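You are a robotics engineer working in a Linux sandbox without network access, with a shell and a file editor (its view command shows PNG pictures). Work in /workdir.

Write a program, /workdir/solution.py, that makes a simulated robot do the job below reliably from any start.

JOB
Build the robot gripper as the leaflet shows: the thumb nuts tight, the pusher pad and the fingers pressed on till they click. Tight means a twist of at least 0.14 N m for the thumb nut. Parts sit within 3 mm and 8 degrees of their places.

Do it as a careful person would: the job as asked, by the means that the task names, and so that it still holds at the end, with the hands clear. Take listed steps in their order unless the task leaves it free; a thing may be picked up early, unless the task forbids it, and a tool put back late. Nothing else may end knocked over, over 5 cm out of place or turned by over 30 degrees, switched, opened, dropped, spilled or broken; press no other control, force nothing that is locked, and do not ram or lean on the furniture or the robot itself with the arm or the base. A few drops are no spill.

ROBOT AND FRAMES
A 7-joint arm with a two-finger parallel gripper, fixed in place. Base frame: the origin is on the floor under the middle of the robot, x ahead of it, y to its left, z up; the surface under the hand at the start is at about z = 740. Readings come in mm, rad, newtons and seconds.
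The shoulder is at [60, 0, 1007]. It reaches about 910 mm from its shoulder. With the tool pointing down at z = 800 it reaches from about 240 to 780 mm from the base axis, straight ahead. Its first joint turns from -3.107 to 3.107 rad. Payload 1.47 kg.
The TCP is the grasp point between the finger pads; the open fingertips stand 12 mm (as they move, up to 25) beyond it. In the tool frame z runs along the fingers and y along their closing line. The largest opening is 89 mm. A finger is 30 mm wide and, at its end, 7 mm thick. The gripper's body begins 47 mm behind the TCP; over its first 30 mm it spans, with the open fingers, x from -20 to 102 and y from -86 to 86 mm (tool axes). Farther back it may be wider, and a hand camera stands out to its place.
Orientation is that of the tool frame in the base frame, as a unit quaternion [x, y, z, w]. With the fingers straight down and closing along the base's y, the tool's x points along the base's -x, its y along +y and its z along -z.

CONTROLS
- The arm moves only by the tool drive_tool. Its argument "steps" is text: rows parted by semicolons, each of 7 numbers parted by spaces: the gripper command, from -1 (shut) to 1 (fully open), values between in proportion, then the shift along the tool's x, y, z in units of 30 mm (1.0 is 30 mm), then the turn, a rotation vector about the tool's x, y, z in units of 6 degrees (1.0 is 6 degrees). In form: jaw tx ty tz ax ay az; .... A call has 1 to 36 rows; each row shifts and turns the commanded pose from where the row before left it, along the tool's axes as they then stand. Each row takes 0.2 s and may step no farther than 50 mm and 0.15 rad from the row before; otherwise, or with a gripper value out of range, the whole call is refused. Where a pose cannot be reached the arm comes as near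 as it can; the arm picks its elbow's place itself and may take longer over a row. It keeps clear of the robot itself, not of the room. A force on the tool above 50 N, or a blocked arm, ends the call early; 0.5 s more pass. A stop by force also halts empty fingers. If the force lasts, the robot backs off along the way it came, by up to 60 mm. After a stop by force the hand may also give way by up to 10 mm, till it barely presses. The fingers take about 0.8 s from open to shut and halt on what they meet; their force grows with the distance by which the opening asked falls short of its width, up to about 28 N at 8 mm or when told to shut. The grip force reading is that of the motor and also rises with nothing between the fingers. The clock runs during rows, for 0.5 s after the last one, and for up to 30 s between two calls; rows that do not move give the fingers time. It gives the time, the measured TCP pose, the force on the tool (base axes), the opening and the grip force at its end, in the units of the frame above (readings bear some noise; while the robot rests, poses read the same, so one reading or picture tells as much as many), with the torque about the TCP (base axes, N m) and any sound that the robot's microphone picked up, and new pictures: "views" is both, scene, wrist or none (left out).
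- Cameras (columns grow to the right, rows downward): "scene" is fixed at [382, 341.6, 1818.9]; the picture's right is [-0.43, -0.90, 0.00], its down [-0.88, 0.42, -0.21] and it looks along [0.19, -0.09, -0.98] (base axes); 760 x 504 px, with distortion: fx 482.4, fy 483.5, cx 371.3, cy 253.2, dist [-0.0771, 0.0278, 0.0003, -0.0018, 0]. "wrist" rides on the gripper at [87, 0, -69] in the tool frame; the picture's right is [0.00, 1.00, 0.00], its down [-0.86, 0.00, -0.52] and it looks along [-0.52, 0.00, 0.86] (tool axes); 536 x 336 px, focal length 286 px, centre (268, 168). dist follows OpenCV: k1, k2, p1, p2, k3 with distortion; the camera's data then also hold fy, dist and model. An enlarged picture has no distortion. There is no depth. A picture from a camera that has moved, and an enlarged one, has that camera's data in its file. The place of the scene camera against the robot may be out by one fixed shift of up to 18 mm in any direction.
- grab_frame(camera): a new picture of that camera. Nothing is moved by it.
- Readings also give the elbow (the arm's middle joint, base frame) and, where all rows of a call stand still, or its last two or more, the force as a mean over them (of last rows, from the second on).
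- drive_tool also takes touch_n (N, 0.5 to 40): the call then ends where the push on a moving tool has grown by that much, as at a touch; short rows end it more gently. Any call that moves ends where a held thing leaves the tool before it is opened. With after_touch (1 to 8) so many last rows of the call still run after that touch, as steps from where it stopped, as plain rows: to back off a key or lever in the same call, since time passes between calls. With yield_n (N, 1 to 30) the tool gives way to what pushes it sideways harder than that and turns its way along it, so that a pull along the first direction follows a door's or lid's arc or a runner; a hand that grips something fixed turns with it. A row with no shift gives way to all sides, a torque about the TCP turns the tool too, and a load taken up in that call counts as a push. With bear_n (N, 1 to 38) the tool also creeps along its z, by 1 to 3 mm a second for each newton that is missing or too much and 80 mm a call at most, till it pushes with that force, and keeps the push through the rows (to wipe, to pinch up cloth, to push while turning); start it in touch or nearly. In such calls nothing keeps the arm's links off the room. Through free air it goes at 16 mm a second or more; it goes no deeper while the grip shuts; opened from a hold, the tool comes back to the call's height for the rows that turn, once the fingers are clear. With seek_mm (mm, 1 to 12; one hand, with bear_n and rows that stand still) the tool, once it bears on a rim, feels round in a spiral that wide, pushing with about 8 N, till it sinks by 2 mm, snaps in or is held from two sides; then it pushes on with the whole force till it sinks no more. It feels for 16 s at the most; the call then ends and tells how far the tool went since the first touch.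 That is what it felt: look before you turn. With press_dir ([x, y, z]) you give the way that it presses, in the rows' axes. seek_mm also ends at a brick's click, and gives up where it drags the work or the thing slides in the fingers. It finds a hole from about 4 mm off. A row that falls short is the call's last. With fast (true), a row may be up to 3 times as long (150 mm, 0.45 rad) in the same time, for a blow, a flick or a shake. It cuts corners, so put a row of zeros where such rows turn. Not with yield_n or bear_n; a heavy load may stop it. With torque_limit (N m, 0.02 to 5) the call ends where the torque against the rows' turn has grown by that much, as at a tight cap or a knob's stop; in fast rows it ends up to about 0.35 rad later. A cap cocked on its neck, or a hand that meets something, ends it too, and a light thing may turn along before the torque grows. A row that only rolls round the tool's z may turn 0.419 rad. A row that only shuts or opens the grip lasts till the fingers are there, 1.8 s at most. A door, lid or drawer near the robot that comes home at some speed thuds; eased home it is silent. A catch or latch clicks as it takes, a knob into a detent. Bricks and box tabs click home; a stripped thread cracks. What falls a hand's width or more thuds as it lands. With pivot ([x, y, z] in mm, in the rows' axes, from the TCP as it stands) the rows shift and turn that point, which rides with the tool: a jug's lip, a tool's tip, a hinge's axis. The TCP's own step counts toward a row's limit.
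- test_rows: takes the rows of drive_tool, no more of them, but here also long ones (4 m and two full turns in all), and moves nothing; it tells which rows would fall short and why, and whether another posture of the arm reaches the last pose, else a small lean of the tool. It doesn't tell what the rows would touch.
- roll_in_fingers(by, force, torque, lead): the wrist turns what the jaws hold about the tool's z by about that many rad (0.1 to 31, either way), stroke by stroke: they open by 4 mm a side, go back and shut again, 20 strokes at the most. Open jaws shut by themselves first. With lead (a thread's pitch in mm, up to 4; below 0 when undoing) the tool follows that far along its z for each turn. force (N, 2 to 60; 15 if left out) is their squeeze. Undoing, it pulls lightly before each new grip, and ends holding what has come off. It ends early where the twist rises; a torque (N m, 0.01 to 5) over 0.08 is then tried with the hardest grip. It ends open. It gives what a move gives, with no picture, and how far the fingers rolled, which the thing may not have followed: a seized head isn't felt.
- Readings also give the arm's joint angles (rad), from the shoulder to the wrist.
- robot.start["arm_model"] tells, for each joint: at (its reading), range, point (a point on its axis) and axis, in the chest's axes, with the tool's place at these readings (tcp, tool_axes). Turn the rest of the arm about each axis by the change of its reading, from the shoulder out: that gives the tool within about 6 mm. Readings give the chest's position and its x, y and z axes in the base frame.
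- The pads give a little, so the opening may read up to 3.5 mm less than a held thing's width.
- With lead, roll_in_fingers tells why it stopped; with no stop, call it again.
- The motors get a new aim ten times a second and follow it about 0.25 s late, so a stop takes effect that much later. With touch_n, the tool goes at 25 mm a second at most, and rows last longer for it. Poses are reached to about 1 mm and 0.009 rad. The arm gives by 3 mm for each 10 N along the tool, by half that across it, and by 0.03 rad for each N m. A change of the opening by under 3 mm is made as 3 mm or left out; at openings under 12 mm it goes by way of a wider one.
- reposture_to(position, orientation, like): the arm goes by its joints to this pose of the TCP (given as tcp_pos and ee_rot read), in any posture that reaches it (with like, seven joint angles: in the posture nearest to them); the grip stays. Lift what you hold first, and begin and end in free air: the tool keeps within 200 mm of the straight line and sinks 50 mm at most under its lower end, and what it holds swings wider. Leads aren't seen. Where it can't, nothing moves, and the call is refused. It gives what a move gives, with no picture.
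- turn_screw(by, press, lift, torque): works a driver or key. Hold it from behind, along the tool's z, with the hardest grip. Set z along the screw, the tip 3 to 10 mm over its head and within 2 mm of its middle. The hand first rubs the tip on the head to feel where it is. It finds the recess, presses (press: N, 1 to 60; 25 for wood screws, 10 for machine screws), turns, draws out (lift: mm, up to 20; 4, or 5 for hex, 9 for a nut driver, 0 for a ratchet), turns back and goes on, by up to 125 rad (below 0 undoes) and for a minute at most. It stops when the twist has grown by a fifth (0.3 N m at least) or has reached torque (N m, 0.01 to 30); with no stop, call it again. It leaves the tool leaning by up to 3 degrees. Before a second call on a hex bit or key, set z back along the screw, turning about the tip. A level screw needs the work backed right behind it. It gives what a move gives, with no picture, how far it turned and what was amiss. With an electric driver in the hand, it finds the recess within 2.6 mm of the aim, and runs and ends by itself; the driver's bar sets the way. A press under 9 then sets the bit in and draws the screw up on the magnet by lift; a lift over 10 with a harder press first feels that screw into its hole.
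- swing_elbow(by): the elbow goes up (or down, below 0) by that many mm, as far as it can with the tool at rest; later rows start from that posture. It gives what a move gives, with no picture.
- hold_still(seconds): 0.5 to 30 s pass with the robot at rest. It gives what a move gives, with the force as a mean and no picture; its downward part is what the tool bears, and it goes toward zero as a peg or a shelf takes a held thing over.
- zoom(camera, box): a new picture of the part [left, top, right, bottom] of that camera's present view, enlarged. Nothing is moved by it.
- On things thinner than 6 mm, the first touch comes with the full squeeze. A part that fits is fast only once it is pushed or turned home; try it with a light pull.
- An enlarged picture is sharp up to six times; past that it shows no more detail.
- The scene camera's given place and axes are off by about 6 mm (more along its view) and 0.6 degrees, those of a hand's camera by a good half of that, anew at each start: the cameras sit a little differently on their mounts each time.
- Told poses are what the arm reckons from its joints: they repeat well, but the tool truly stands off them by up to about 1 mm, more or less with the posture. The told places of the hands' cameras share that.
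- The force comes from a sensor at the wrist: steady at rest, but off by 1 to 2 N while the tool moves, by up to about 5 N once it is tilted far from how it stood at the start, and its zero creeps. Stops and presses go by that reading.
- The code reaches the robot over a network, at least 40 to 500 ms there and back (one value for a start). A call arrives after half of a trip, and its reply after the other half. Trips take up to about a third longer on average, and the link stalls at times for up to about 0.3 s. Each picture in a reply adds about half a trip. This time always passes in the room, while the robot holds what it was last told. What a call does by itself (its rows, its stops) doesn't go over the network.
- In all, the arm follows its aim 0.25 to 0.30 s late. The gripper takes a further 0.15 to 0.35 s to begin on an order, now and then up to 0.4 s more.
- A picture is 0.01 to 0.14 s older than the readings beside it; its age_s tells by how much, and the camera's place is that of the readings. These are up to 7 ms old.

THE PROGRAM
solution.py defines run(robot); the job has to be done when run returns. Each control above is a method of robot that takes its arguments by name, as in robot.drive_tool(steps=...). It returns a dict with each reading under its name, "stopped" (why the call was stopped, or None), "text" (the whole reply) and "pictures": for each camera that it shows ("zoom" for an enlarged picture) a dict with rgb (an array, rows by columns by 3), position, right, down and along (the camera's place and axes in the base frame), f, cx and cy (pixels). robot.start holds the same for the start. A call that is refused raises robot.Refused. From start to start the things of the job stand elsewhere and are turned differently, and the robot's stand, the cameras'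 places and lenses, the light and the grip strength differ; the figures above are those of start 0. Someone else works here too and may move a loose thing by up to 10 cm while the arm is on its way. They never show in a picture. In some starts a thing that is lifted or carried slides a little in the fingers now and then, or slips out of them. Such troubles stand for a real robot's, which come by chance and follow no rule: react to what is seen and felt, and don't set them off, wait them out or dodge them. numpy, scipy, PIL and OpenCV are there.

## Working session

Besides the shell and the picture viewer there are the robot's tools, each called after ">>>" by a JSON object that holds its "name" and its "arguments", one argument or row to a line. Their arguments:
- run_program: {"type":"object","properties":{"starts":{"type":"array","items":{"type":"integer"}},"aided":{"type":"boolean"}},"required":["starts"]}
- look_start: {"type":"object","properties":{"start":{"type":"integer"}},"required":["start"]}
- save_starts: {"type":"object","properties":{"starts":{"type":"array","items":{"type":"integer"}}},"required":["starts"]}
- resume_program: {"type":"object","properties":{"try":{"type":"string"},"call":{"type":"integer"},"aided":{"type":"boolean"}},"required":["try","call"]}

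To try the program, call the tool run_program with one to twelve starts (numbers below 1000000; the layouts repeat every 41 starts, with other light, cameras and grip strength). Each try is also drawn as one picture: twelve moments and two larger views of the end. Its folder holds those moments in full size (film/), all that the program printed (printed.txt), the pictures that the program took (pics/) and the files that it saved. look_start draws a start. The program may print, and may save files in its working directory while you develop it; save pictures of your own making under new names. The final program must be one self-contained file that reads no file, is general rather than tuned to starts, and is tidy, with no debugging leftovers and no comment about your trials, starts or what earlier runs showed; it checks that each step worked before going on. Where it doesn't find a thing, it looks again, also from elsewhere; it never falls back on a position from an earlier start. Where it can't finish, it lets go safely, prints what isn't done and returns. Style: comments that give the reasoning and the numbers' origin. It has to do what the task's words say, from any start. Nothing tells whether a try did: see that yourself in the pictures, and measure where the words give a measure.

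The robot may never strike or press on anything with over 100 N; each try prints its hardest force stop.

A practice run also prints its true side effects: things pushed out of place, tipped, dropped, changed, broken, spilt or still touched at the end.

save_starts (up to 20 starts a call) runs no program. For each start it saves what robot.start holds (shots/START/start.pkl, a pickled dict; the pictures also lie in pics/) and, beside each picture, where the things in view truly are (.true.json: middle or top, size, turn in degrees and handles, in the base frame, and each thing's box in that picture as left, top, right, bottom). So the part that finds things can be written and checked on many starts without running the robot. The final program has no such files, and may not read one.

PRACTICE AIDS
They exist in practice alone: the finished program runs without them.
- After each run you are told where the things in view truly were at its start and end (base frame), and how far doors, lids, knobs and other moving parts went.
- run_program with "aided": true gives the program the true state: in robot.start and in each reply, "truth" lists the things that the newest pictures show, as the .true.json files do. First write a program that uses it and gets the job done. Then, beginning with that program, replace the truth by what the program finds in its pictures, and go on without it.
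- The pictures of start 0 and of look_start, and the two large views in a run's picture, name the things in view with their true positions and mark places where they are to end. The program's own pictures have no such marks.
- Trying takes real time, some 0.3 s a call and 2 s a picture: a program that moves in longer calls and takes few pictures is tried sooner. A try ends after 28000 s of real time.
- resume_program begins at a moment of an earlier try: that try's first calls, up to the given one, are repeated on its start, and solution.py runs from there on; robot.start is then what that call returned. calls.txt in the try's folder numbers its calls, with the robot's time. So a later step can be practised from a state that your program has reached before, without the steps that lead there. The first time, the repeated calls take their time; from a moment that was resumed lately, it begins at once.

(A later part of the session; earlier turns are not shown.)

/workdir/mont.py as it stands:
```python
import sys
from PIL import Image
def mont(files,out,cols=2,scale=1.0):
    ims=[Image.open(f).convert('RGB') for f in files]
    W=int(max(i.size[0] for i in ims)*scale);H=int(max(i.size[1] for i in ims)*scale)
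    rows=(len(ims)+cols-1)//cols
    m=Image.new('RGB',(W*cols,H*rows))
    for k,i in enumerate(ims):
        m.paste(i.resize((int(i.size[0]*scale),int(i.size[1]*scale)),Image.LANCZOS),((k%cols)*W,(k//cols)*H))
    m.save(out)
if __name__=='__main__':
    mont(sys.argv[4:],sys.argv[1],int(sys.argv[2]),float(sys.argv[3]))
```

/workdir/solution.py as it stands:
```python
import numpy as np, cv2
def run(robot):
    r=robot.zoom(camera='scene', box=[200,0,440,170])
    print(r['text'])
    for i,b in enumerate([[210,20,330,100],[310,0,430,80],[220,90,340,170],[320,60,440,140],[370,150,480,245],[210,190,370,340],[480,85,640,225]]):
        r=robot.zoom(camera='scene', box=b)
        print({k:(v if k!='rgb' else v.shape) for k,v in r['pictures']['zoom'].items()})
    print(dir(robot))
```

View /workdir/pics/a.png

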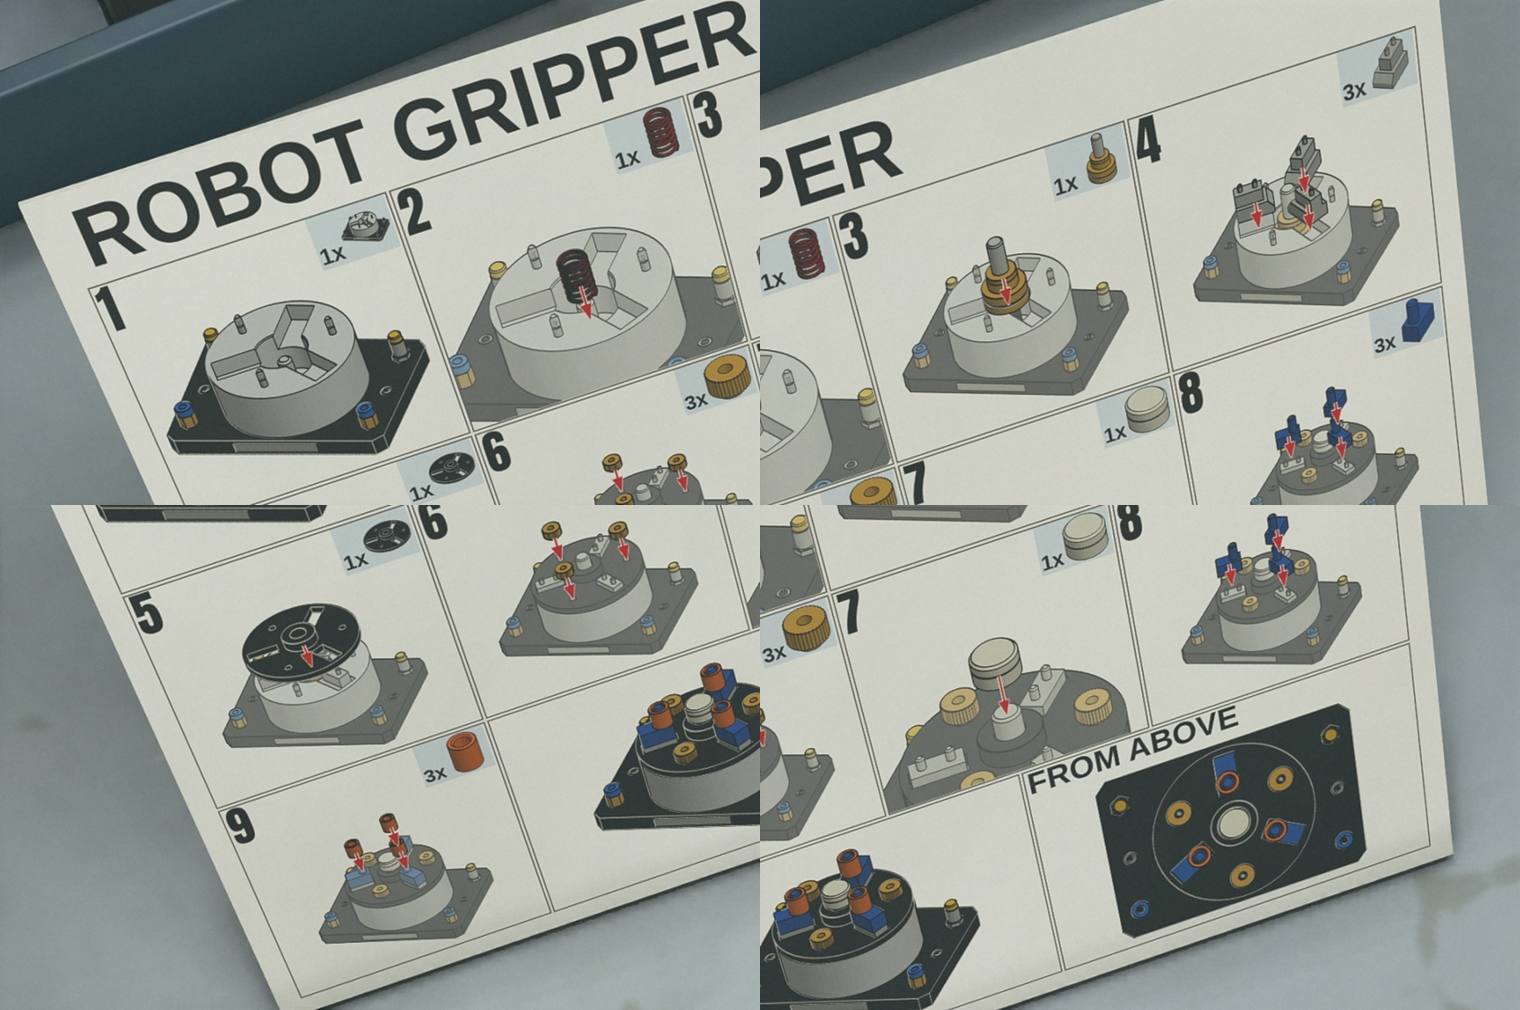

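View /workdir/pics/b.png

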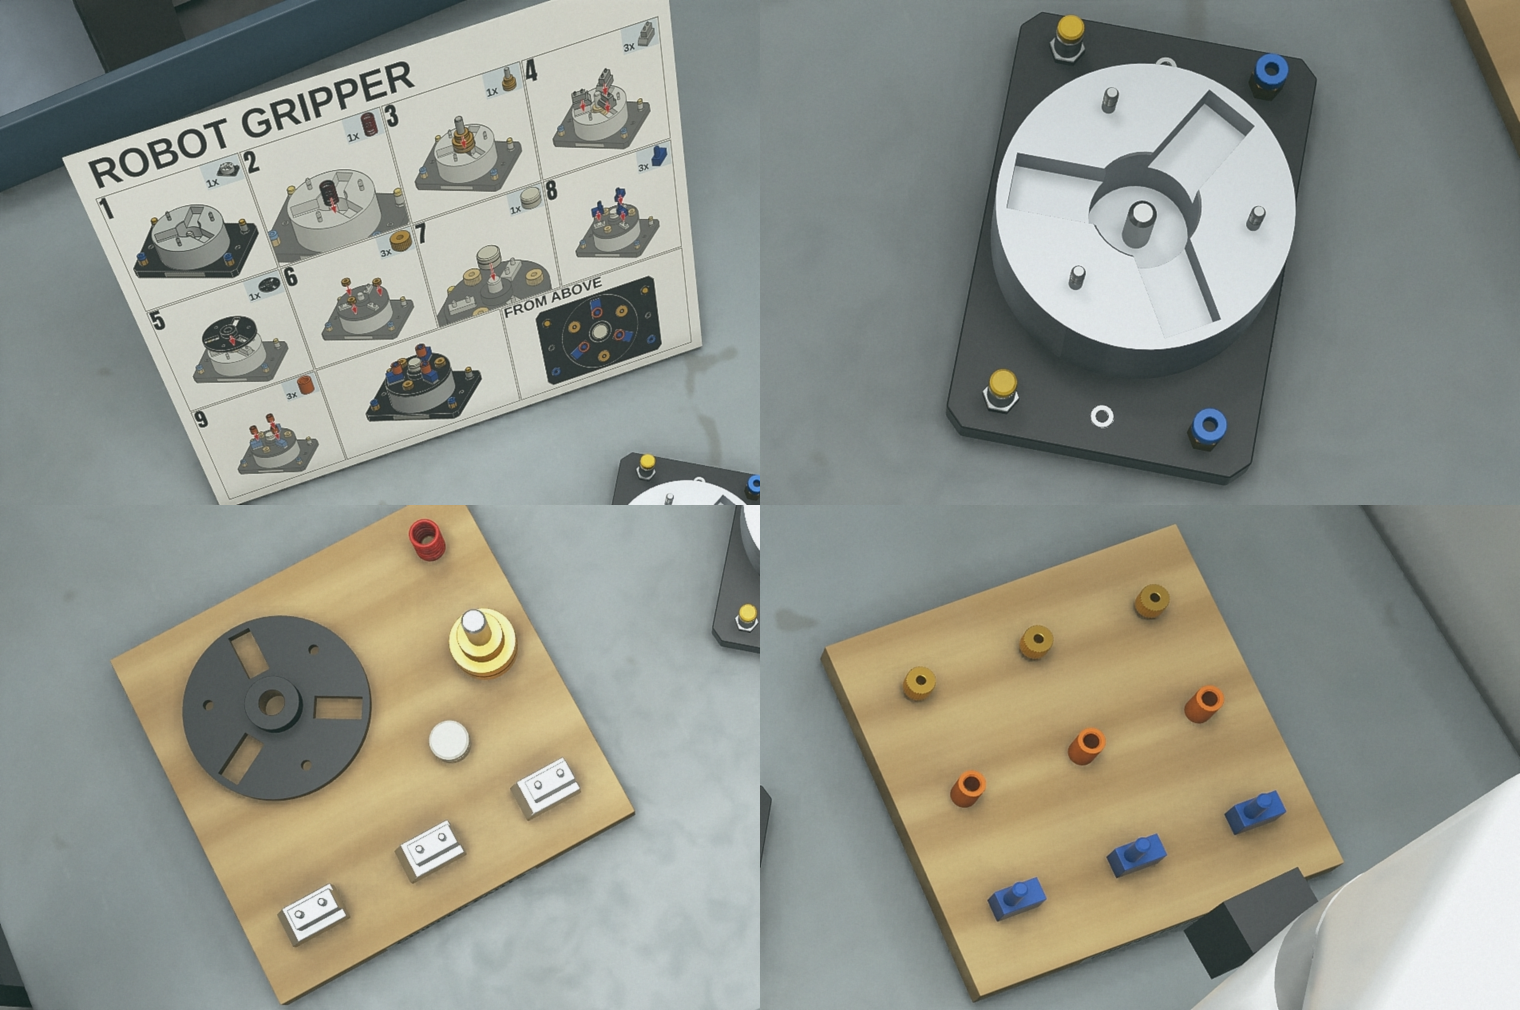

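View /workdir/pics/m0.png

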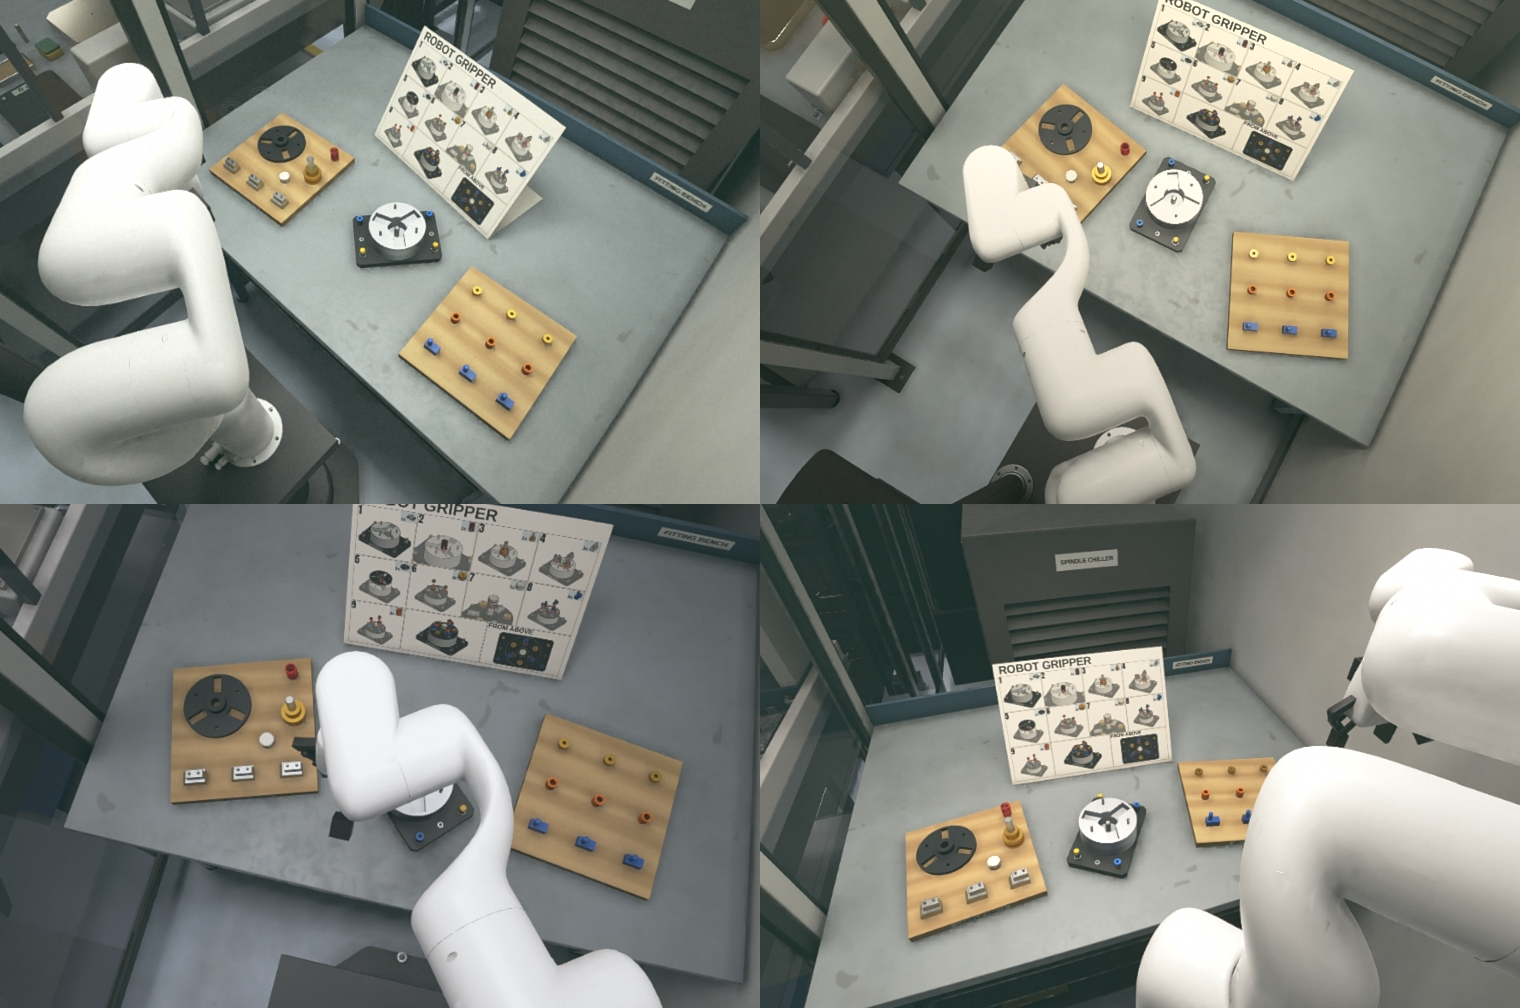

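View /workdir/pics/m1.png

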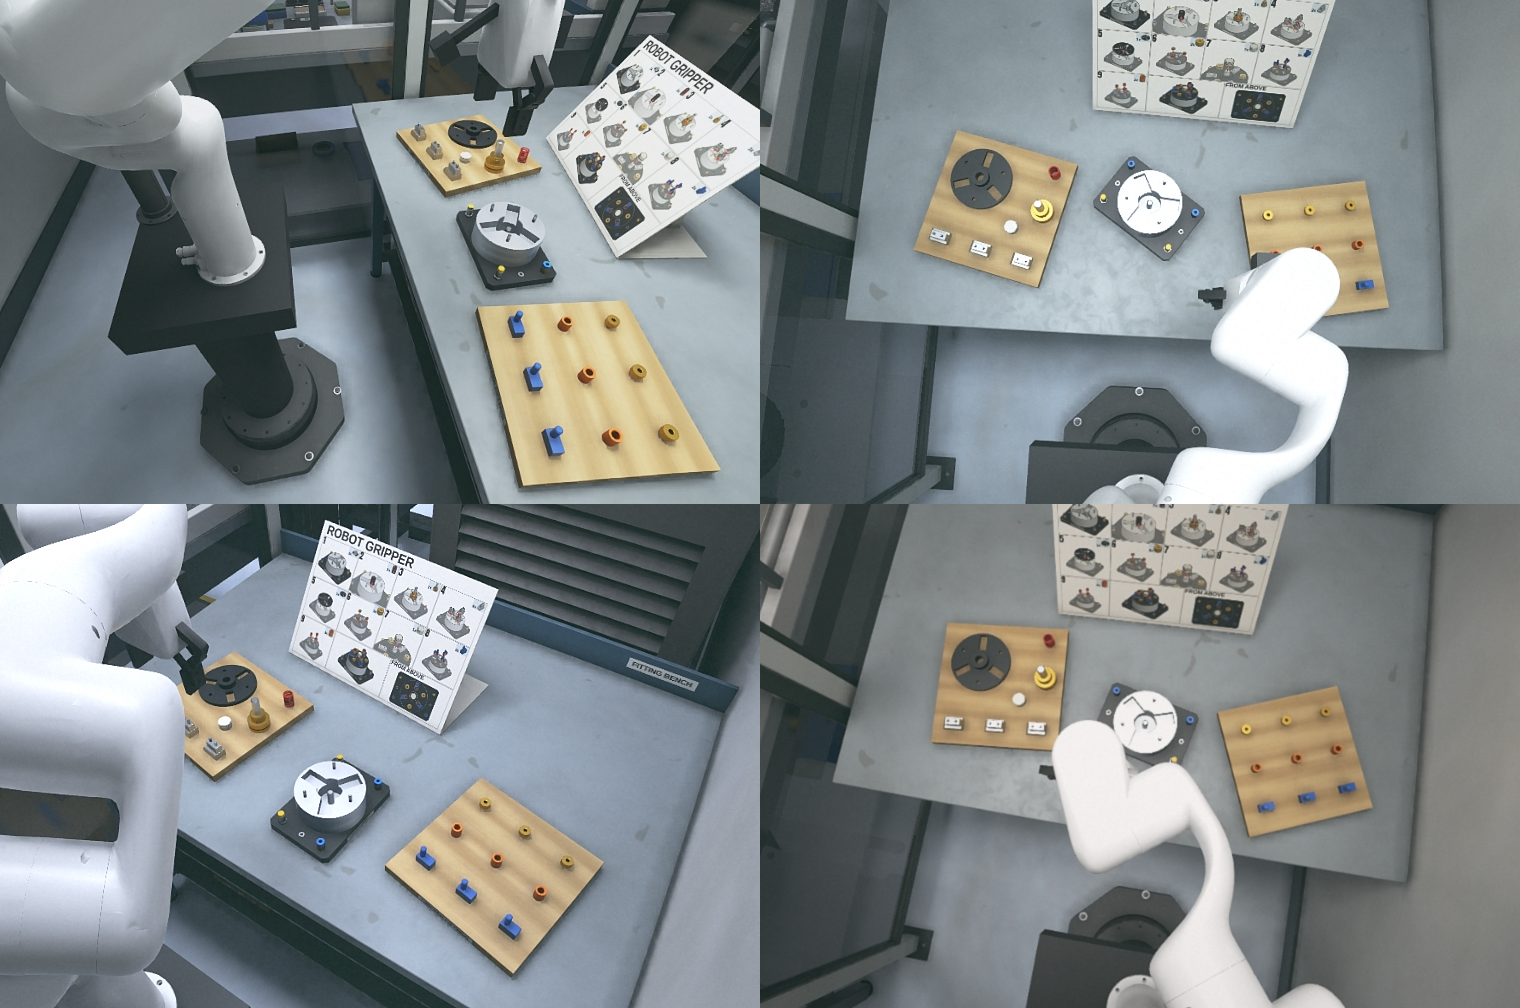

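```bash
cd /workdir; python3 - <<'E'
import json,pickle,numpy as np
np.set_printoptions(precision=2,suppress=True,linewidth=200)
for s in range(20):
    t=json.load(open(f'/workdir/shots/{s}/pics/000_scene.true.json'))['things']
    d=pickle.load(open(f'shots/{s}/start.pkl','rb'))
    p=[x for x in t if x['name']=='piston'][0]
    a=np.radians(p['yaw']);R=np.array([[np.cos(a),np.sin(a)],[-np.sin(a),np.cos(a)]])
    A=[(x['name'][-4:],*np.round(R@(np.array(x['centre'][:2])-p['centre'][:2])).astype(int).tolist(),int(x['yaw']-p['yaw'])) for x in t if x['name'] in('base jaw','red spring','gripper cover')]
    q=[x for x in t if x['name']=='grip sleeve'][1]
    a=np.radians(q['yaw']);R=np.array([[np.cos(a),np.sin(a)],[-np.sin(a),np.cos(a)]])
    B=[(x['name'][-3:],*np.round(R@(np.array(x['centre'][:2])-q['centre'][:2])).astype(int).tolist()) for x in t if x['name'] in('gripper finger','thumb nut')]
    sc=d['pictures']['scene'];w=d['pictures']['wrist']
    print(s,A,q['centre'],q['yaw'],B if s<3 else '')
    print('    ',d['tcp_pos'],d['chest position'],sc['position'],sc['along'],sc['f'],w['f'],w['position']-d['tcp_pos'],w['along'],w['rgb'].shape, t[0]['foot_top_z'])
E
cat shots/0/pics/000_wrist.true.json | head -c 600
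```

```text
0 [('ring', 1, 80, 0), (' jaw', -181, -104, 0), (' jaw', -96, -105, 0), (' jaw', -10, -105, 0), ('over', -140, 31, 0)] [628.0, -218.0, 770.0] -95.0 [('ger', -84, -81), ('nut', -85, 80), ('ger', 0, -80), ('nut', 0, 79), ('ger', 85, -80), ('nut', 84, 80)]
     [396.4, -14.0, 1094.0] [0.2, 0.1, 1007.1] [ 382.   341.6 1818.9] [ 0.19 -0.09 -0.98] 482.4 285.8 [-87.1   0.4  70.1] [ 0.52 -0.   -0.86] (336, 536, 3) [740.0, 821.0]
1 [('ring', 0, 80, 0), (' jaw', -180, -105, 0), (' jaw', -95, -105, 0), (' jaw', -9, -105, 0), ('over', -140, 30, 0)] [498.0, -228.0, 770.0] -87.0 [('ger', -84, -81), ('nut', -86, 80), ('ger', 0, -80), ('nut', -1, 80), ('ger', 85, -80), ('nut', 84, 80)]
     [240.2, 295.4, 1002.5] [-0.0, 0.1, 1007.1] [  89.6 -301.  1712. ] [ 0.39  0.36 -0.85] 495.8 285.8 [-86.5  -0.5  70.5] [ 0.52  0.   -0.85] (336, 536, 3) [740.0, 821.0]
2 [('ring', 0, 81, 0), (' jaw', -179, -106, 0), (' jaw', -94, -105, 0), (' jaw', -9, -105, 0), ('over', -140, 29, 0)] [537.0, -149.0, 770.0] -66.0 [('ger', -84, -81), ('nut', -85, 79), ('ger', 1, -79), ('nut', 0, 80), ('ger', 85, -79), ('nut', 84, 81)]
     [333.5, 349.6, 1052.1] [-0.1, 0.1, 1006.9] [ 154.7   24.1 2120.3] [ 0.21  0.12 -0.97] 636.1 285.8 [-87.    0.   70.2] [ 0.52  0.   -0.86] (336, 536, 3) [740.0, 821.0]
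3 [('ring', 1, 81, 0), (' jaw', -181, -103, 0), (' jaw', -96, -104, 0), (' jaw', -11, -105, 0), ('over', -139, 32, 0)] [529.0, -257.0, 770.0] -99.0 
     [416.5, 132.6, 1017.3] [-0.2, 0.1, 1007.1] [ 192.4   52.7 1824.1] [ 0.3   0.07 -0.95] 623.2 285.8 [-86.3  -0.3  70.5] [ 0.52  0.   -0.86] (336, 536, 3) [740.0, 821.0]
4 [('ring', 0, 79, 0), (' jaw', -181, -104, 0), (' jaw', -96, -104, 0), (' jaw', -11, -105, 0), ('over', -141, 31, 0)] [567.0, -308.0, 770.0] -103.0 
     [368.9, -359.5, 1080.2] [0.1, 0.1, 1007.0] [  -4.5  140.  1498.4] [ 0.72 -0.22 -0.66] 414.0 285.8 [-86.9  -0.3  70.2] [ 0.52  0.   -0.86] (336, 536, 3) [740.0, 821.0]
5 [('ring', 0, 79, 0), (' jaw', -180, -105, 0), (' jaw', -95, -105, 0), (' jaw', -9, -105, 0), ('over', -140, 30, 0)] [571.0, -348.0, 770.0] -99.0 
     [489.7, -65.3, 1032.0] [0.0, 0.1, 1007.1] [ 223.4 -484.5 1283.2] [ 0.14  0.65 -0.75] 380.7 285.8 [-86.6   0.5  70.2] [ 0.52 -0.   -0.86] (336, 536, 3) [740.0, 821.0]
6 [('ring', 0, 80, 0), (' jaw', -179, -105, 0), (' jaw', -94, -105, 0), (' jaw', -9, -104, 0), ('over', -140, 30, 0)] [566.0, -323.0, 770.0] -80.0 
     [440.4, -142.4, 998.0] [0.2, -0.1, 1007.1] [ 371.2   37.6 1840.6] [ 0.16  0.01 -0.99] 553.1 285.8 [-87.2   0.1  70.1] [ 0.52  0.   -0.86] (336, 536, 3) [740.0, 821.0]
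7 [('ring', 0, 80, 0), (' jaw', -180, -105, 0), (' jaw', -94, -105, 0), (' jaw', -10, -104, 0), ('over', -139, 30, 0)] [555.0, -330.0, 770.0] -102.0 
     [374.7, 113.2, 1105.4] [-0.1, -0.1, 1007.2] [  26.3 -432.1 1606.2] [ 0.55  0.36 -0.76] 581.5 285.8 [-86.7  -0.1  70.5] [ 0.52  0.   -0.86] (336, 536, 3) [740.0, 821.0]
8 [('ring', 0, 79, 0), (' jaw', -180, -105, 0), (' jaw', -96, -106, 0), (' jaw', -10, -106, 0), ('over', -140, 30, 0)] [588.0, -229.0, 770.0] -67.0 
     [445.0, 127.5, 1007.6] [0.1, 0.2, 1006.9] [ 357.    79.8 1812.9] [ 0.17  0.03 -0.99] 525.9 285.8 [-86.5   0.2  70.1] [ 0.52  0.   -0.85] (336, 536, 3) [740.0, 821.0]
9 [('ring', 1, 80, 0), (' jaw', -181, -103, 0), (' jaw', -96, -104, 0), (' jaw', -11, -105, 0), ('over', -140, 32, 0)] [508.0, -168.0, 770.0] -110.0 
     [416.8, 201.7, 1023.8] [-0.0, -0.0, 1006.9] [ 232.1  153.8 1802. ] [ 0.25  0.01 -0.97] 595.3 285.8 [-87.3   0.1  70.1] [ 0.52  0.   -0.86] (336, 536, 3) [740.0, 821.0]
10 [('ring', 0, 80, 0), (' jaw', -180, -107, 0), (' jaw', -95, -106, 0), (' jaw', -9, -106, 0), ('over', -140, 29, 0)] [561.0, -317.0, 770.0] -122.0 
     [349.3, -367.2, 1003.4] [-0.1, 0.1, 1007.2] [ 307.2   56.  1844.3] [ 0.22 -0.01 -0.98] 633.4 285.8 [-86.8  -0.3  69.9] [ 0.52  0.   -0.86] (336, 536, 3) [740.0, 821.0]
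11 [('ring', 1, 80, 0), (' jaw', -181, -103, 0), (' jaw', -96, -104, 0), (' jaw', -11, -104, 0), ('over', -140, 31, 0)] [527.0, -323.0, 770.0] -75.0 
     [444.4, -295.9, 1008.6] [-0.1, -0.1, 1007.0] [ 133.2  126.9 1763.5] [ 0.34 -0.06 -0.94] 523.5 285.8 [-85.9  -0.3  68.5] [ 0.52 -0.   -0.86] (336, 536, 3) [740.0, 821.0]
12 [('ring', -1, 80, 0), (' jaw', -179, -106, 0), (' jaw', -95, -105, 0), (' jaw', -9, -105, 0), ('over', -141, 29, 0)] [562.0, -328.0, 770.0] -88.0 
     [420.6, 159.4, 1001.6] [0.0, 0.1, 1007.1] [ 395.    79.5 1812.5] [ 0.1  -0.1  -0.99] 411.3 285.8 [-86.6   0.7  70.3] [ 0.52  0.   -0.86] (336, 536, 3) [740.0, 821.0]
13 [('ring', 0, 80, 0), (' jaw', -179, -106, 0), (' jaw', -94, -105, 0), (' jaw', -10, -105, 0), ('over', -140, 29, 0)] [453.0, -266.0, 770.0] -86.0 
     [438.7, -147.4, 1004.7] [0.1, -0.1, 1007.1] [  -2.4 -194.6 2099.5] [ 0.29  0.21 -0.93] 627.3 285.8 [-86.4   0.   70.3] [ 0.52 -0.   -0.86] (336, 536, 3) [740.0, 821.0]
14 [('ring', -1, 80, 0), (' jaw', -180, -106, 0), (' jaw', -95, -105, 0), (' jaw', -10, -105, 0), ('over', -140, 29, 0)] [536.0, -329.0, 770.0] -117.0 
     [437.7, -150.4, 1029.9] [-0.0, -0.0, 1007.1] [ 364.6 -295.6 1779.4] [ 0.12  0.29 -0.95] 425.5 285.8 [-86.    0.1  70.3] [ 0.52 -0.   -0.86] (336, 536, 3) [740.0, 821.0]
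15 [('ring', -1, 80, 0), (' jaw', -180, -106, 0), (' jaw', -95, -106, 0), (' jaw', -9, -105, 0), ('over', -140, 29, 0)] [467.0, -216.0, 770.0] -62.0 
     [312.9, -259.3, 1009.9] [0.1, -0.0, 1007.0] [ 201.7   18.3 1801.6] [ 0.23  0.16 -0.96] 618.1 285.8 [-87.   -0.4  70.3] [ 0.52  0.   -0.86] (336, 536, 3) [740.0, 821.0]
16 [('ring', -1, 80, 0), (' jaw', -180, -106, 0), (' jaw', -95, -105, 0), (' jaw', -9, -105, 0), ('over', -140, 29, 0)] [638.0, -297.0, 770.0] -99.0 
     [364.3, 122.1, 1045.2] [-0.0, 0.0, 1006.9] [  99.1 -456.6 1561.5] [ 0.54  0.43 -0.72] 612.9 285.8 [-86.3   0.4  70.6] [ 0.51 -0.   -0.86] (336, 536, 3) [740.0, 821.0]
17 [('ring', -1, 80, 0), (' jaw', -180, -107, 0), (' jaw', -95, -106, 0), (' jaw', -10, -106, 0), ('over', -140, 29, 0)] [481.0, -247.0, 770.0] -116.0 
     [451.4, 284.5, 1034.2] [-0.0, -0.0, 1007.1] [ 246.6   88.4 1823.2] [ 0.2   0.02 -0.98] 543.8 285.8 [-86.6   0.2  70.4] [ 0.52  0.   -0.86] (336, 536, 3) [740.0, 821.0]
18 [('ring', 1, 81, 0), (' jaw', -181, -104, 0), (' jaw', -96, -104, 0), (' jaw', -11, -104, 0), ('over', -140, 31, 0)] [494.0, -291.0, 770.0] -92.0 
     [387.7, 53.2, 1091.4] [0.1, 0.0, 1007.0] [ 286.1  -17.8 1811.5] [ 0.18  0.11 -0.98] 615.7 285.8 [-87.1   0.   69.9] [ 0.52 -0.   -0.86] (336, 536, 3) [740.0, 821.0]
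19 [('ring', -1, 81, 0), (' jaw', -180, -105, 0), (' jaw', -95, -105, 0), (' jaw', -10, -105, 0), ('over', -141, 30, 0)] [501.0, -183.0, 770.0] -95.0 
     [374.0, 272.5, 1078.9] [0.1, -0.1, 1006.9] [-181.3  643.7 1188.7] [ 0.78 -0.52 -0.35] 641.6 285.8 [-86.5  -0.1  70.1] [ 0.52  0.   -0.85] (336, 536, 3) [740.0, 821.0]
{"time_s": 0.0, "things": [{"name": "gripper body", "centre": [655.0, 87.0, 780.0], "size": [192.0, 132.0, 81.0], "yaw": -36.0, "tilt": 0, "foot_top_z": [740.0, 821.0], "box": [268, 159, 386, 262]}, {"name": "red spring", "centre": [754.0, 341.0, 777.0], "size": [21.0, 21.0, 34.0], "yaw": -86.0, "tilt": 0, "foot_top_z": [760.0, 794.0], "box": [441, 252, 461, 271]}, {"name": "piston", "centre": [674.0, 336.0, 796.0], "size": [44.0, 44.0, 72.0], "yaw": -86.0, "tilt": 0, "foot_top_z": [760.0, 832.0], "box": [445, 216, 486, 257]}, {"name": "base jaw", "centre": [558.0, 509.0, 779.0], "size": [40.0
```

```bash
cd /workdir; mkdir -p dev; cat > dev/lib0.py <<'E'
import numpy as np, cv2, pickle, time
from scipy.spatial.transform import Rotation as Rot
np.set_printoptions(precision=2,suppress=True,linewidth=200)
DOWN=np.diag([-1.,1.,-1.])
def Rz(a): return Rot.from_euler('z',a,degrees=True).as_matrix()
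def Ry(a): return Rot.from_euler('y',a,degrees=True).as_matrix()
def Rx(a): return Rot.from_euler('x',a,degrees=True).as_matrix()
def down(yaw,pitch=0): return Rz(yaw)@Ry(pitch)@DOWN
class Arm:
    def __init__(s,robot):
        s.r=robot; s.last=robot.start; s.g=s.last['gripper_width']/44.5-1; s.g=min(1,s.g); s.log=[]
    @property
    def p(s): return np.array(s.last['tcp_pos'],float)
    @property
    def R(s): return Rot.from_quat(s.last['ee_rot']).as_matrix()
    def rows(s,p,R,step=45,ang=0.14,p0=None,R0=None):
        p0=s.p if p0 is None else p0; R0=s.R if R0 is None else R0
        rv=Rot.from_matrix(R0.T@R).as_rotvec(); d=np.array(p)-p0
        n=max(1,int(np.ceil(max(np.linalg.norm(d)/step,np.linalg.norm(rv)/ang))))
        out=[];Rc=R0
        for i in range(n):
            out.append([s.g,*(Rc.T@d/n/30),*(np.degrees(rv)/n/6)])
            Rc=Rc@Rot.from_rotvec(rv/n).as_matrix()
        return out
    def drive(s,rows,**k):
        for i in range(0,len(rows),36):
            s.last=s.r.drive_tool(steps='; '.join(' '.join('%.5f'%v for v in r) for r in rows[i:i+36]),**k)
            if s.last['stopped']: break
        return s.last
    def go(s,p,R=None,step=45,ang=0.14,**k):
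        R=s.R if R is None else R
        r=s.drive(s.rows(p,R,step,ang),**k)
        print('go',np.array(p),'err',s.p-p,np.degrees(Rot.from_matrix(s.R@R.T).as_rotvec()),'F',r['ft_force'],r['stopped'],'t',r['clock'])
        return r
    def grip(s,w,n=1,**k):
        s.g=float(np.clip(w/44.5-1,-1,1)); r=s.drive([[s.g,0,0,0,0,0,0]]*n,**k)
        print('grip',w,r['gripper_width'],r['finger_force'],r['ft_force']); return r
    def zoomat(s,P,half):
        # half: half width in mm
        R=s.R; c=s.p+R@np.array([87,0,-69.]); al=R@np.array([-0.5173,0,0.8558]); dn=R@np.array([-0.8558,0,-0.5173]); rt=R[:,1]
        d=np.array(P)-c; z=d@al; u=268+285.8*d@rt/z; v=168+285.8*d@dn/z; h=half*285.8/z; h=max(h,44.7); hv=h*336/536
        u=np.clip(u,h,536-h); v=np.clip(v,hv,336-hv)
        r=s.r.zoom(camera='wrist',box=[float(u-h),float(v-hv),float(u+h),float(v+hv)])
        pic=r['pictures']['zoom']; s.log.append(dict(pic=pic,p=s.p,R=s.R,P=P)); return pic
    def look(s,P,yaw,dist,pitch=0):
        R=down(yaw,pitch); c=np.array(P)-dist*(R@np.array([-0.5173,0,0.8558]))
        return s.go(c-R@np.array([87,0,-69.]),R)
E
cat > dev/e1.py <<'E'
def run(robot):
    a=Arm(robot)
    r=robot.grab_frame(camera='wrist'); print(r.keys()); print(r['text']); print(robot.start.get('truth'))
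    r=a.go([500,87,950],down(0),views='wrist'); print(r['text']); print(r.keys()); print(r.get('truth'))
    B=np.array([655,87,800.])
    for yaw in (0,60,-60):
        a.look(B,yaw,220); a.zoomat(B,75)
    a.look(B,0,220,31); a.zoomat(B,110)
    a.go([560,300,930],down(0))
    for P,h in (([754,341,777],35),([674,336,796],65),([569,339,779],40),([628,388,770],30),([695,478,770],70)):
        a.look(P,20,215); a.zoomat(P,h)
    P=[563,424,779]
    a.look(P,4,190); a.zoomat(P,35)
    a.look(P,94,190); a.zoomat(P,35)
    a.look(P,-86,190); a.zoomat(P,35)
    a.go([560,0,930],down(0))
    for P,h in (([715,-140,767],25),([635,-133,770],25),([555,-127,778],35)):
        a.look(P,-5,190); a.zoomat(P,h)
    a.look(P,-60,190); a.zoomat(P,h)
    pickle.dump(a.log,open('log.pkl','wb'))
E
cat dev/lib0.py dev/e1.py > solution.py
```

```text
(no output)
```

>>> {"name": "run_program", "arguments": {
  "starts": [0],
  "aided": true
}}

```text
start 0: the program ran to its end; ended at 48 s after 36 calls; force stops 0; side effects: none; picture: runs/003_start0/film.png
truly, at the start (base frame, mm): gripper body middle [655.0, 87.0, 780.0], turned -36.0 degrees; red spring middle [754.0, 341.0, 777.0], turned -86.0 degrees; piston middle [674.0, 336.0, 796.0], turned -86.0 degrees; base jaw middle [558.0, 509.0, 779.0], turned -86.0 degrees; grip sleeve middle [635.0, -133.0, 770.0], turned -95.0 degrees; base jaw middle [563.0, 424.0, 779.0], turned -86.0 degrees; grip sleeve middle [628.0, -218.0, 770.0], turned -95.0 degrees; base jaw middle [569.0, 339.0, 779.0], turned -86.0 degrees; grip sleeve middle [621.0, -303.0, 770.0], turned -95.0 degrees; gripper cover middle [695.0, 478.0, 770.0], turned -86.0 degrees; gripper finger middle [555.0, -127.0, 778.0], turned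 -95.0 degrees; thumb nut middle [715.0, -140.0, 767.0], turned -95.0 degrees; gripper finger middle [548.0, -211.0, 778.0], turned -95.0 degrees; thumb nut middle [707.0, -225.0, 767.0], turned -95.0 degrees; gripper finger middle [541.0, -296.0, 778.0], turned -95.0 degrees; thumb nut middle [700.0, -309.0, 767.0], turned -95.0 degrees
truly, at the end (base frame, mm): gripper body middle [655.0, 87.0, 780.0], turned -36.0 degrees; red spring middle [754.0, 341.0, 777.0], turned -86.0 degrees; piston middle [674.0, 336.0, 796.0], turned -86.0 degrees; base jaw middle [558.0, 509.0, 779.0], turned -86.0 degrees; grip sleeve middle [635.0, -133.0, 770.0], turned -95.0 degrees; base jaw middle [563.0, 424.0, 779.0], turned -86.0 degrees; grip sleeve middle [628.0, -218.0, 770.0], turned -95.0 degrees; base jaw middle [569.0, 339.0, 779.0], turned -86.0 degrees; grip sleeve middle [621.0, -303.0, 770.0], turned -95.0 degrees; gripper cover middle [695.0, 478.0, 770.0], turned -86.0 degrees; gripper finger middle [555.0, -127.0, 778.0], turned -95.0 degrees; thumb nut middle [715.0, -140.0, 767.0], turned -95.0 degrees; gripper finger middle [548.0, -211.0, 778.0], turned -95.0 degrees; thumb nut middle [707.0, -225.0, 767.0], turned -95.0 degrees; gripper finger middle [541.0, -296.0, 778.0], turned -95.0 degrees; thumb nut middle [700.0, -309.0, 767.0], turned -95.0 degrees
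 [715.0, -140.0, 767.0], 'size': [20.0, 20.0, 14.0], 'yaw': -95.0, 'tilt': 0, 'foot_top_z': [760.0, 774.0]}, {'name': 'gripper finger', 'centre': [548.0, -211.0, 778.0], 'size': [30.0, 16.0, 37.0], 'yaw': -95.0, 'tilt': 0, 'foot_top_z': [760.0, 797.0]}, {'name': 'thumb nut', 'centre': [707.0, -225.0, 767.0], 'size': [20.0, 20.0, 14.0], 'yaw': -95.0, 'tilt': 0, 'foot_top_z': [760.0, 774.0]}, {'name': 'gripper finger', 'centre': [541.0, -296.0, 778.0], 'size': [30.0, 16.0, 37.0], 'yaw': -95.0, 'tilt': 0, 'foot_top_z': [760.0, 797.0]}, {'name': 'thumb nut', 'centre': [700.0, -309.0, 767.0], 'size': [20.0, 20.0, 14.0], 'yaw': -95.0, 'tilt': 0, 'foot_top_z': [760.0, 774.0]}]
go [628.19  87.   919.28] err [1.31 0.7  1.02] [0.11 0.   0.  ] F [0.1, 0.0, 0.5] None t 3.7
go [641.6   63.79 919.28] err [-0.4   0.11 -0.18] [ 0.06 -0.1   0.26] F [-0.1, 0.0, -0.1] None t 6.6
go [641.6  110.21 919.28] err [ -0.7  -14.31  -0.48] [-0.22 -0.14 35.76] F [-0.1, -0.2, 0.1] None t 10.1
go [693.45  87.   916.05] err [-27.45   4.8    1.65] [ -3.5  -16.14 -12.18] F [-0.1, 0.2, 0.2] None t 12.2
go [560 300 930] err [-0.6  0.3  0.9] [0.23 0.   0.  ] F [-0.3, -0.6, -0.1] None t 14.8
go [731.24 332.72 892.  ] err [-49.44  -8.72  10.3 ] [-0.07 -0.25 -5.41] F [0.0, 0.0, 0.0] None t 17.2
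go [651.24 327.72 911.  ] err [ 0.76 -1.52  0.1 ] [ 0.38 -0.17  0.04] F [0.0, -0.3, -0.3] None t 18.7
go [546.24 330.72 894.  ] err [0.36 0.98 0.7 ] [-0.06  0.34  0.04] F [-0.4, 0.0, 0.1] None t 21.4
go [605.24 379.72 885.  ] err [-0.54 -0.32 -0.6 ] [-0.23 -0.04 -0.08] F [-1.3, -0.3, 0.4] None t 23.2
go [672.24 469.72 885.  ] err [-46.14 -63.12  -0.8 ] [-0.21 -0.15 -0.08] F [0.3, -0.7, 0.1] None t 24.8
go [551.74 423.21 872.6 ] err [ 65.96 -15.41  11.6 ] [-0.11 -0.23 14.64] F [-0.3, 0.2, 0.1] None t 27.1
go [563.79 412.74 872.6 ] err [ 0.61 -0.04 -0.6 ] [ 0.16  0.01 -0.11] F [-0.1, -0.7, 0.1] None t 30.6
go [562.21 435.26 872.6 ] err [  0.59 -12.56  -0.  ] [ -0.18  -0.01 100.7 ] F [0.1, -0.1, -0.3] None t 34.0
go [560   0 930] err [ 1.7  0.4 -2.2] [0.34 0.11 0.23] F [-0.1, 0.0, 0.1] None t 38.1
go [ 703.76 -139.02  860.6 ] err [-1.16 -1.48  0.3 ] [-0.12 -0.11  0.07] F [-0.5, -0.4, -0.1] None t 40.3
go [ 623.76 -132.02  863.6 ] err [ 0.94  1.82 -0.1 ] [-0.12 -0.22 -0.16] F [-0.7, 0.0, -0.3] None t 42.0
go [ 543.76 -126.02  871.6 ] err [ 0.24 -1.58  0.4 ] [ 0.01  0.23 -0.16] F [-0.2, -0.3, -0.3] None t 44.5
go [ 549.36 -117.23  871.6 ] err [-0.36  0.43  0.4 ] [0.02 0.26 3.79] F [-0.4, 0.2, 0.0] None t 47.4
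```

```bash
cd /workdir; cut -c1-420 runs/003_start0/printed.txt | head -40; ls runs/003_start0 runs/003_start0/pics | head -60; p=runs/003_start0/pics; python3 mont.py pics/a.png 2 1.4 $(ls $p/*zoom.png | head -4)
```

```text
dict_keys(['stopped', 'text', 'taken', 'truth', 'pictures'])
taken
[{'name': 'gripper body', 'centre': [655.0, 87.0, 780.0], 'size': [192.0, 132.0, 81.0], 'yaw': -36.0, 'tilt': 0, 'foot_top_z': [740.0, 821.0]}, {'name': 'red spring', 'centre': [754.0, 341.0, 777.0], 'size': [21.0, 21.0, 34.0], 'yaw': -86.0, 'tilt': 0, 'foot_top_z': [760.0, 794.0]}, {'name': 'piston', 'centre': [674.0, 336.0, 796.0], 'size': [44.0, 44.0, 72.0], 'yaw': -86.0, 'tilt': 0, 'foot_top_z': [760.0, 832.0]}, 
go [500  87 950] err [-0.6 -0.1 -0.4] [-0.11  0.23 -0.11] F [-0.1, -0.5, 0.2] None t 2.1
clock: 2.1
tcp_pos: [499.4, 86.9, 949.6]
ee_rot: [0.001, 1.0, -0.001, -0.002]
ft_force: [-0.1, -0.5, 0.2]
ft_torque: [0.07, -0.04, 0.0]
gripper_width: 88.7
finger_force: 0.1
joint angles: [-1.567, -1.079, 1.292, 2.059, 1.007, 1.566, 2.59]
elbow: [110.0, 251.8, 1158.0]
joints allow a turn about the tool's z of: [0.524, -6.283]
chest position: [0.2, 0.1, 1007.1]
chest axes: [[1.0, 0.0, 0.0], [0.0, 1.0, 0.0], [0.0, 0.0, 1.0]]
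dict_keys(['stopped', 'text', 'clock', 'tcp_pos', 'ee_rot', 'ft_force', 'ft_torque', 'gripper_width', 'finger_force', 'joint angles', 'elbow', "joints allow a turn about the tool's z of", 'chest position', 'chest axes', 'truth', 'pictures'])
[{'name': 'gripper body', 'centre': [655.0, 87.0, 780.0], 'size': [192.0, 132.0, 81.0], 'yaw': -36.0, 'tilt': 0, 'foot_top_z': [740.0, 821.0]}, {'name': 'red spring', 'centre': [754.0, 341.0, 777.0], 'size': [21.0, 21.0, 34.0], 'yaw': -86.0, 'tilt': 0, 'foot_top_z': [760.0, 794.0]}, {'name': 'piston', 'centre': [674.0, 336.0, 796.0], 'size': [44.0, 44.0, 72.0], 'yaw': -86.0, 'tilt': 0, 'foot_top_z': [760.0, 832.0]}, 
go [628.19  87.   919.28] err [1.31 0.7  1.02] [0.11 0.   0.  ] F [0.1, 0.0, 0.5] None t 3.7
go [641.6   63.79 919.28] err [-0.4   0.11 -0.18] [ 0.06 -0.1   0.26] F [-0.1, 0.0, -0.1] None t 6.6
go [641.6  110.21 919.28] err [ -0.7  -14.31  -0.48] [-0.22 -0.14 35.76] F [-0.1, -0.2, 0.1] None t 10.1
go [693.45  87.   916.05] err [-27.45   4.8    1.65] [ -3.5  -16.14 -12.18] F [-0.1, 0.2, 0.2] None t 12.2
go [560 300 930] err [-0.6  0.3  0.9] [0.23 0.   0.  ] F [-0.3, -0.6, -0.1] None t 14.8
go [731.24 332.72 892.  ] err [-49.44  -8.72  10.3 ] [-0.07 -0.25 -5.41] F [0.0, 0.0, 0.0] None t 17.2
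go [651.24 327.72 911.  ] err [ 0.76 -1.52  0.1 ] [ 0.38 -0.17  0.04] F [0.0, -0.3, -0.3] None t 18.7
go [546.24 330.72 894.  ] err [0.36 0.98 0.7 ] [-0.06  0.34  0.04] F [-0.4, 0.0, 0.1] None t 21.4
go [605.24 379.72 885.  ] err [-0.54 -0.32 -0.6 ] [-0.23 -0.04 -0.08] F [-1.3, -0.3, 0.4] None t 23.2
go [672.24 469.72 885.  ] err [-46.14 -63.12  -0.8 ] [-0.21 -0.15 -0.08] F [0.3, -0.7, 0.1] None t 24.8
go [551.74 423.21 872.6 ] err [ 65.96 -15.41  11.6 ] [-0.11 -0.23 14.64] F [-0.3, 0.2, 0.1] None t 27.1
go [563.79 412.74 872.6 ] err [ 0.61 -0.04 -0.6 ] [ 0.16  0.01 -0.11] F [-0.1, -0.7, 0.1] None t 30.6
go [562.21 435.26 872.6 ] err [  0.59 -12.56  -0.  ] [ -0.18  -0.01 100.7 ] F [0.1, -0.1, -0.3] None t 34.0
go [560   0 930] err [ 1.7  0.4 -2.2] [0.34 0.11 0.23] F [-0.1, 0.0, 0.1] None t 38.1
go [ 703.76 -139.02  860.6 ] err [-1.16 -1.48  0.3 ] [-0.12 -0.11  0.07] F [-0.5, -0.4, -0.1] None t 40.3
go [ 623.76 -132.02  863.6 ] err [ 0.94  1.82 -0.1 ] [-0.12 -0.22 -0.16] F [-0.7, 0.0, -0.3] None t 42.0
go [ 543.76 -126.02  871.6 ] err [ 0.24 -1.58  0.4 ] [ 0.01  0.23 -0.16] F [-0.2, -0.3, -0.3] None t 44.5
go [ 549.36 -117.23  871.6 ] err [-0.36  0.43  0.4 ] [0.02 0.26 3.79] F [-0.4, 0.2, 0.0] None t 47.4
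runs/003_start0:
calls.txt
film
film.png
log.pkl
pics
printed.txt
solution.py

runs/003_start0/pics:
000_scene.json
000_scene.png
000_wrist.json
000_wrist.png
001_wrist.json
001_wrist.png
002_wrist.json
002_wrist.png
004_zoom.json
004_zoom.png
007_zoom.json
007_zoom.png
009_zoom.json
009_zoom.png
012_zoom.json
012_zoom.png
015_zoom.json
015_zoom.png
018_zoom.json
018_zoom.png
020_zoom.json
020_zoom.png
023_zoom.json
023_zoom.png
025_zoom.json
025_zoom.png
027_zoom.json
027_zoom.png
030_zoom.json
030_zoom.png
032_zoom.json
032_zoom.png
036_zoom.json
036_zoom.png
038_zoom.json
038_zoom.png
041_zoom.json
041_zoom.png
043_zoom.json
043_zoom.png
```

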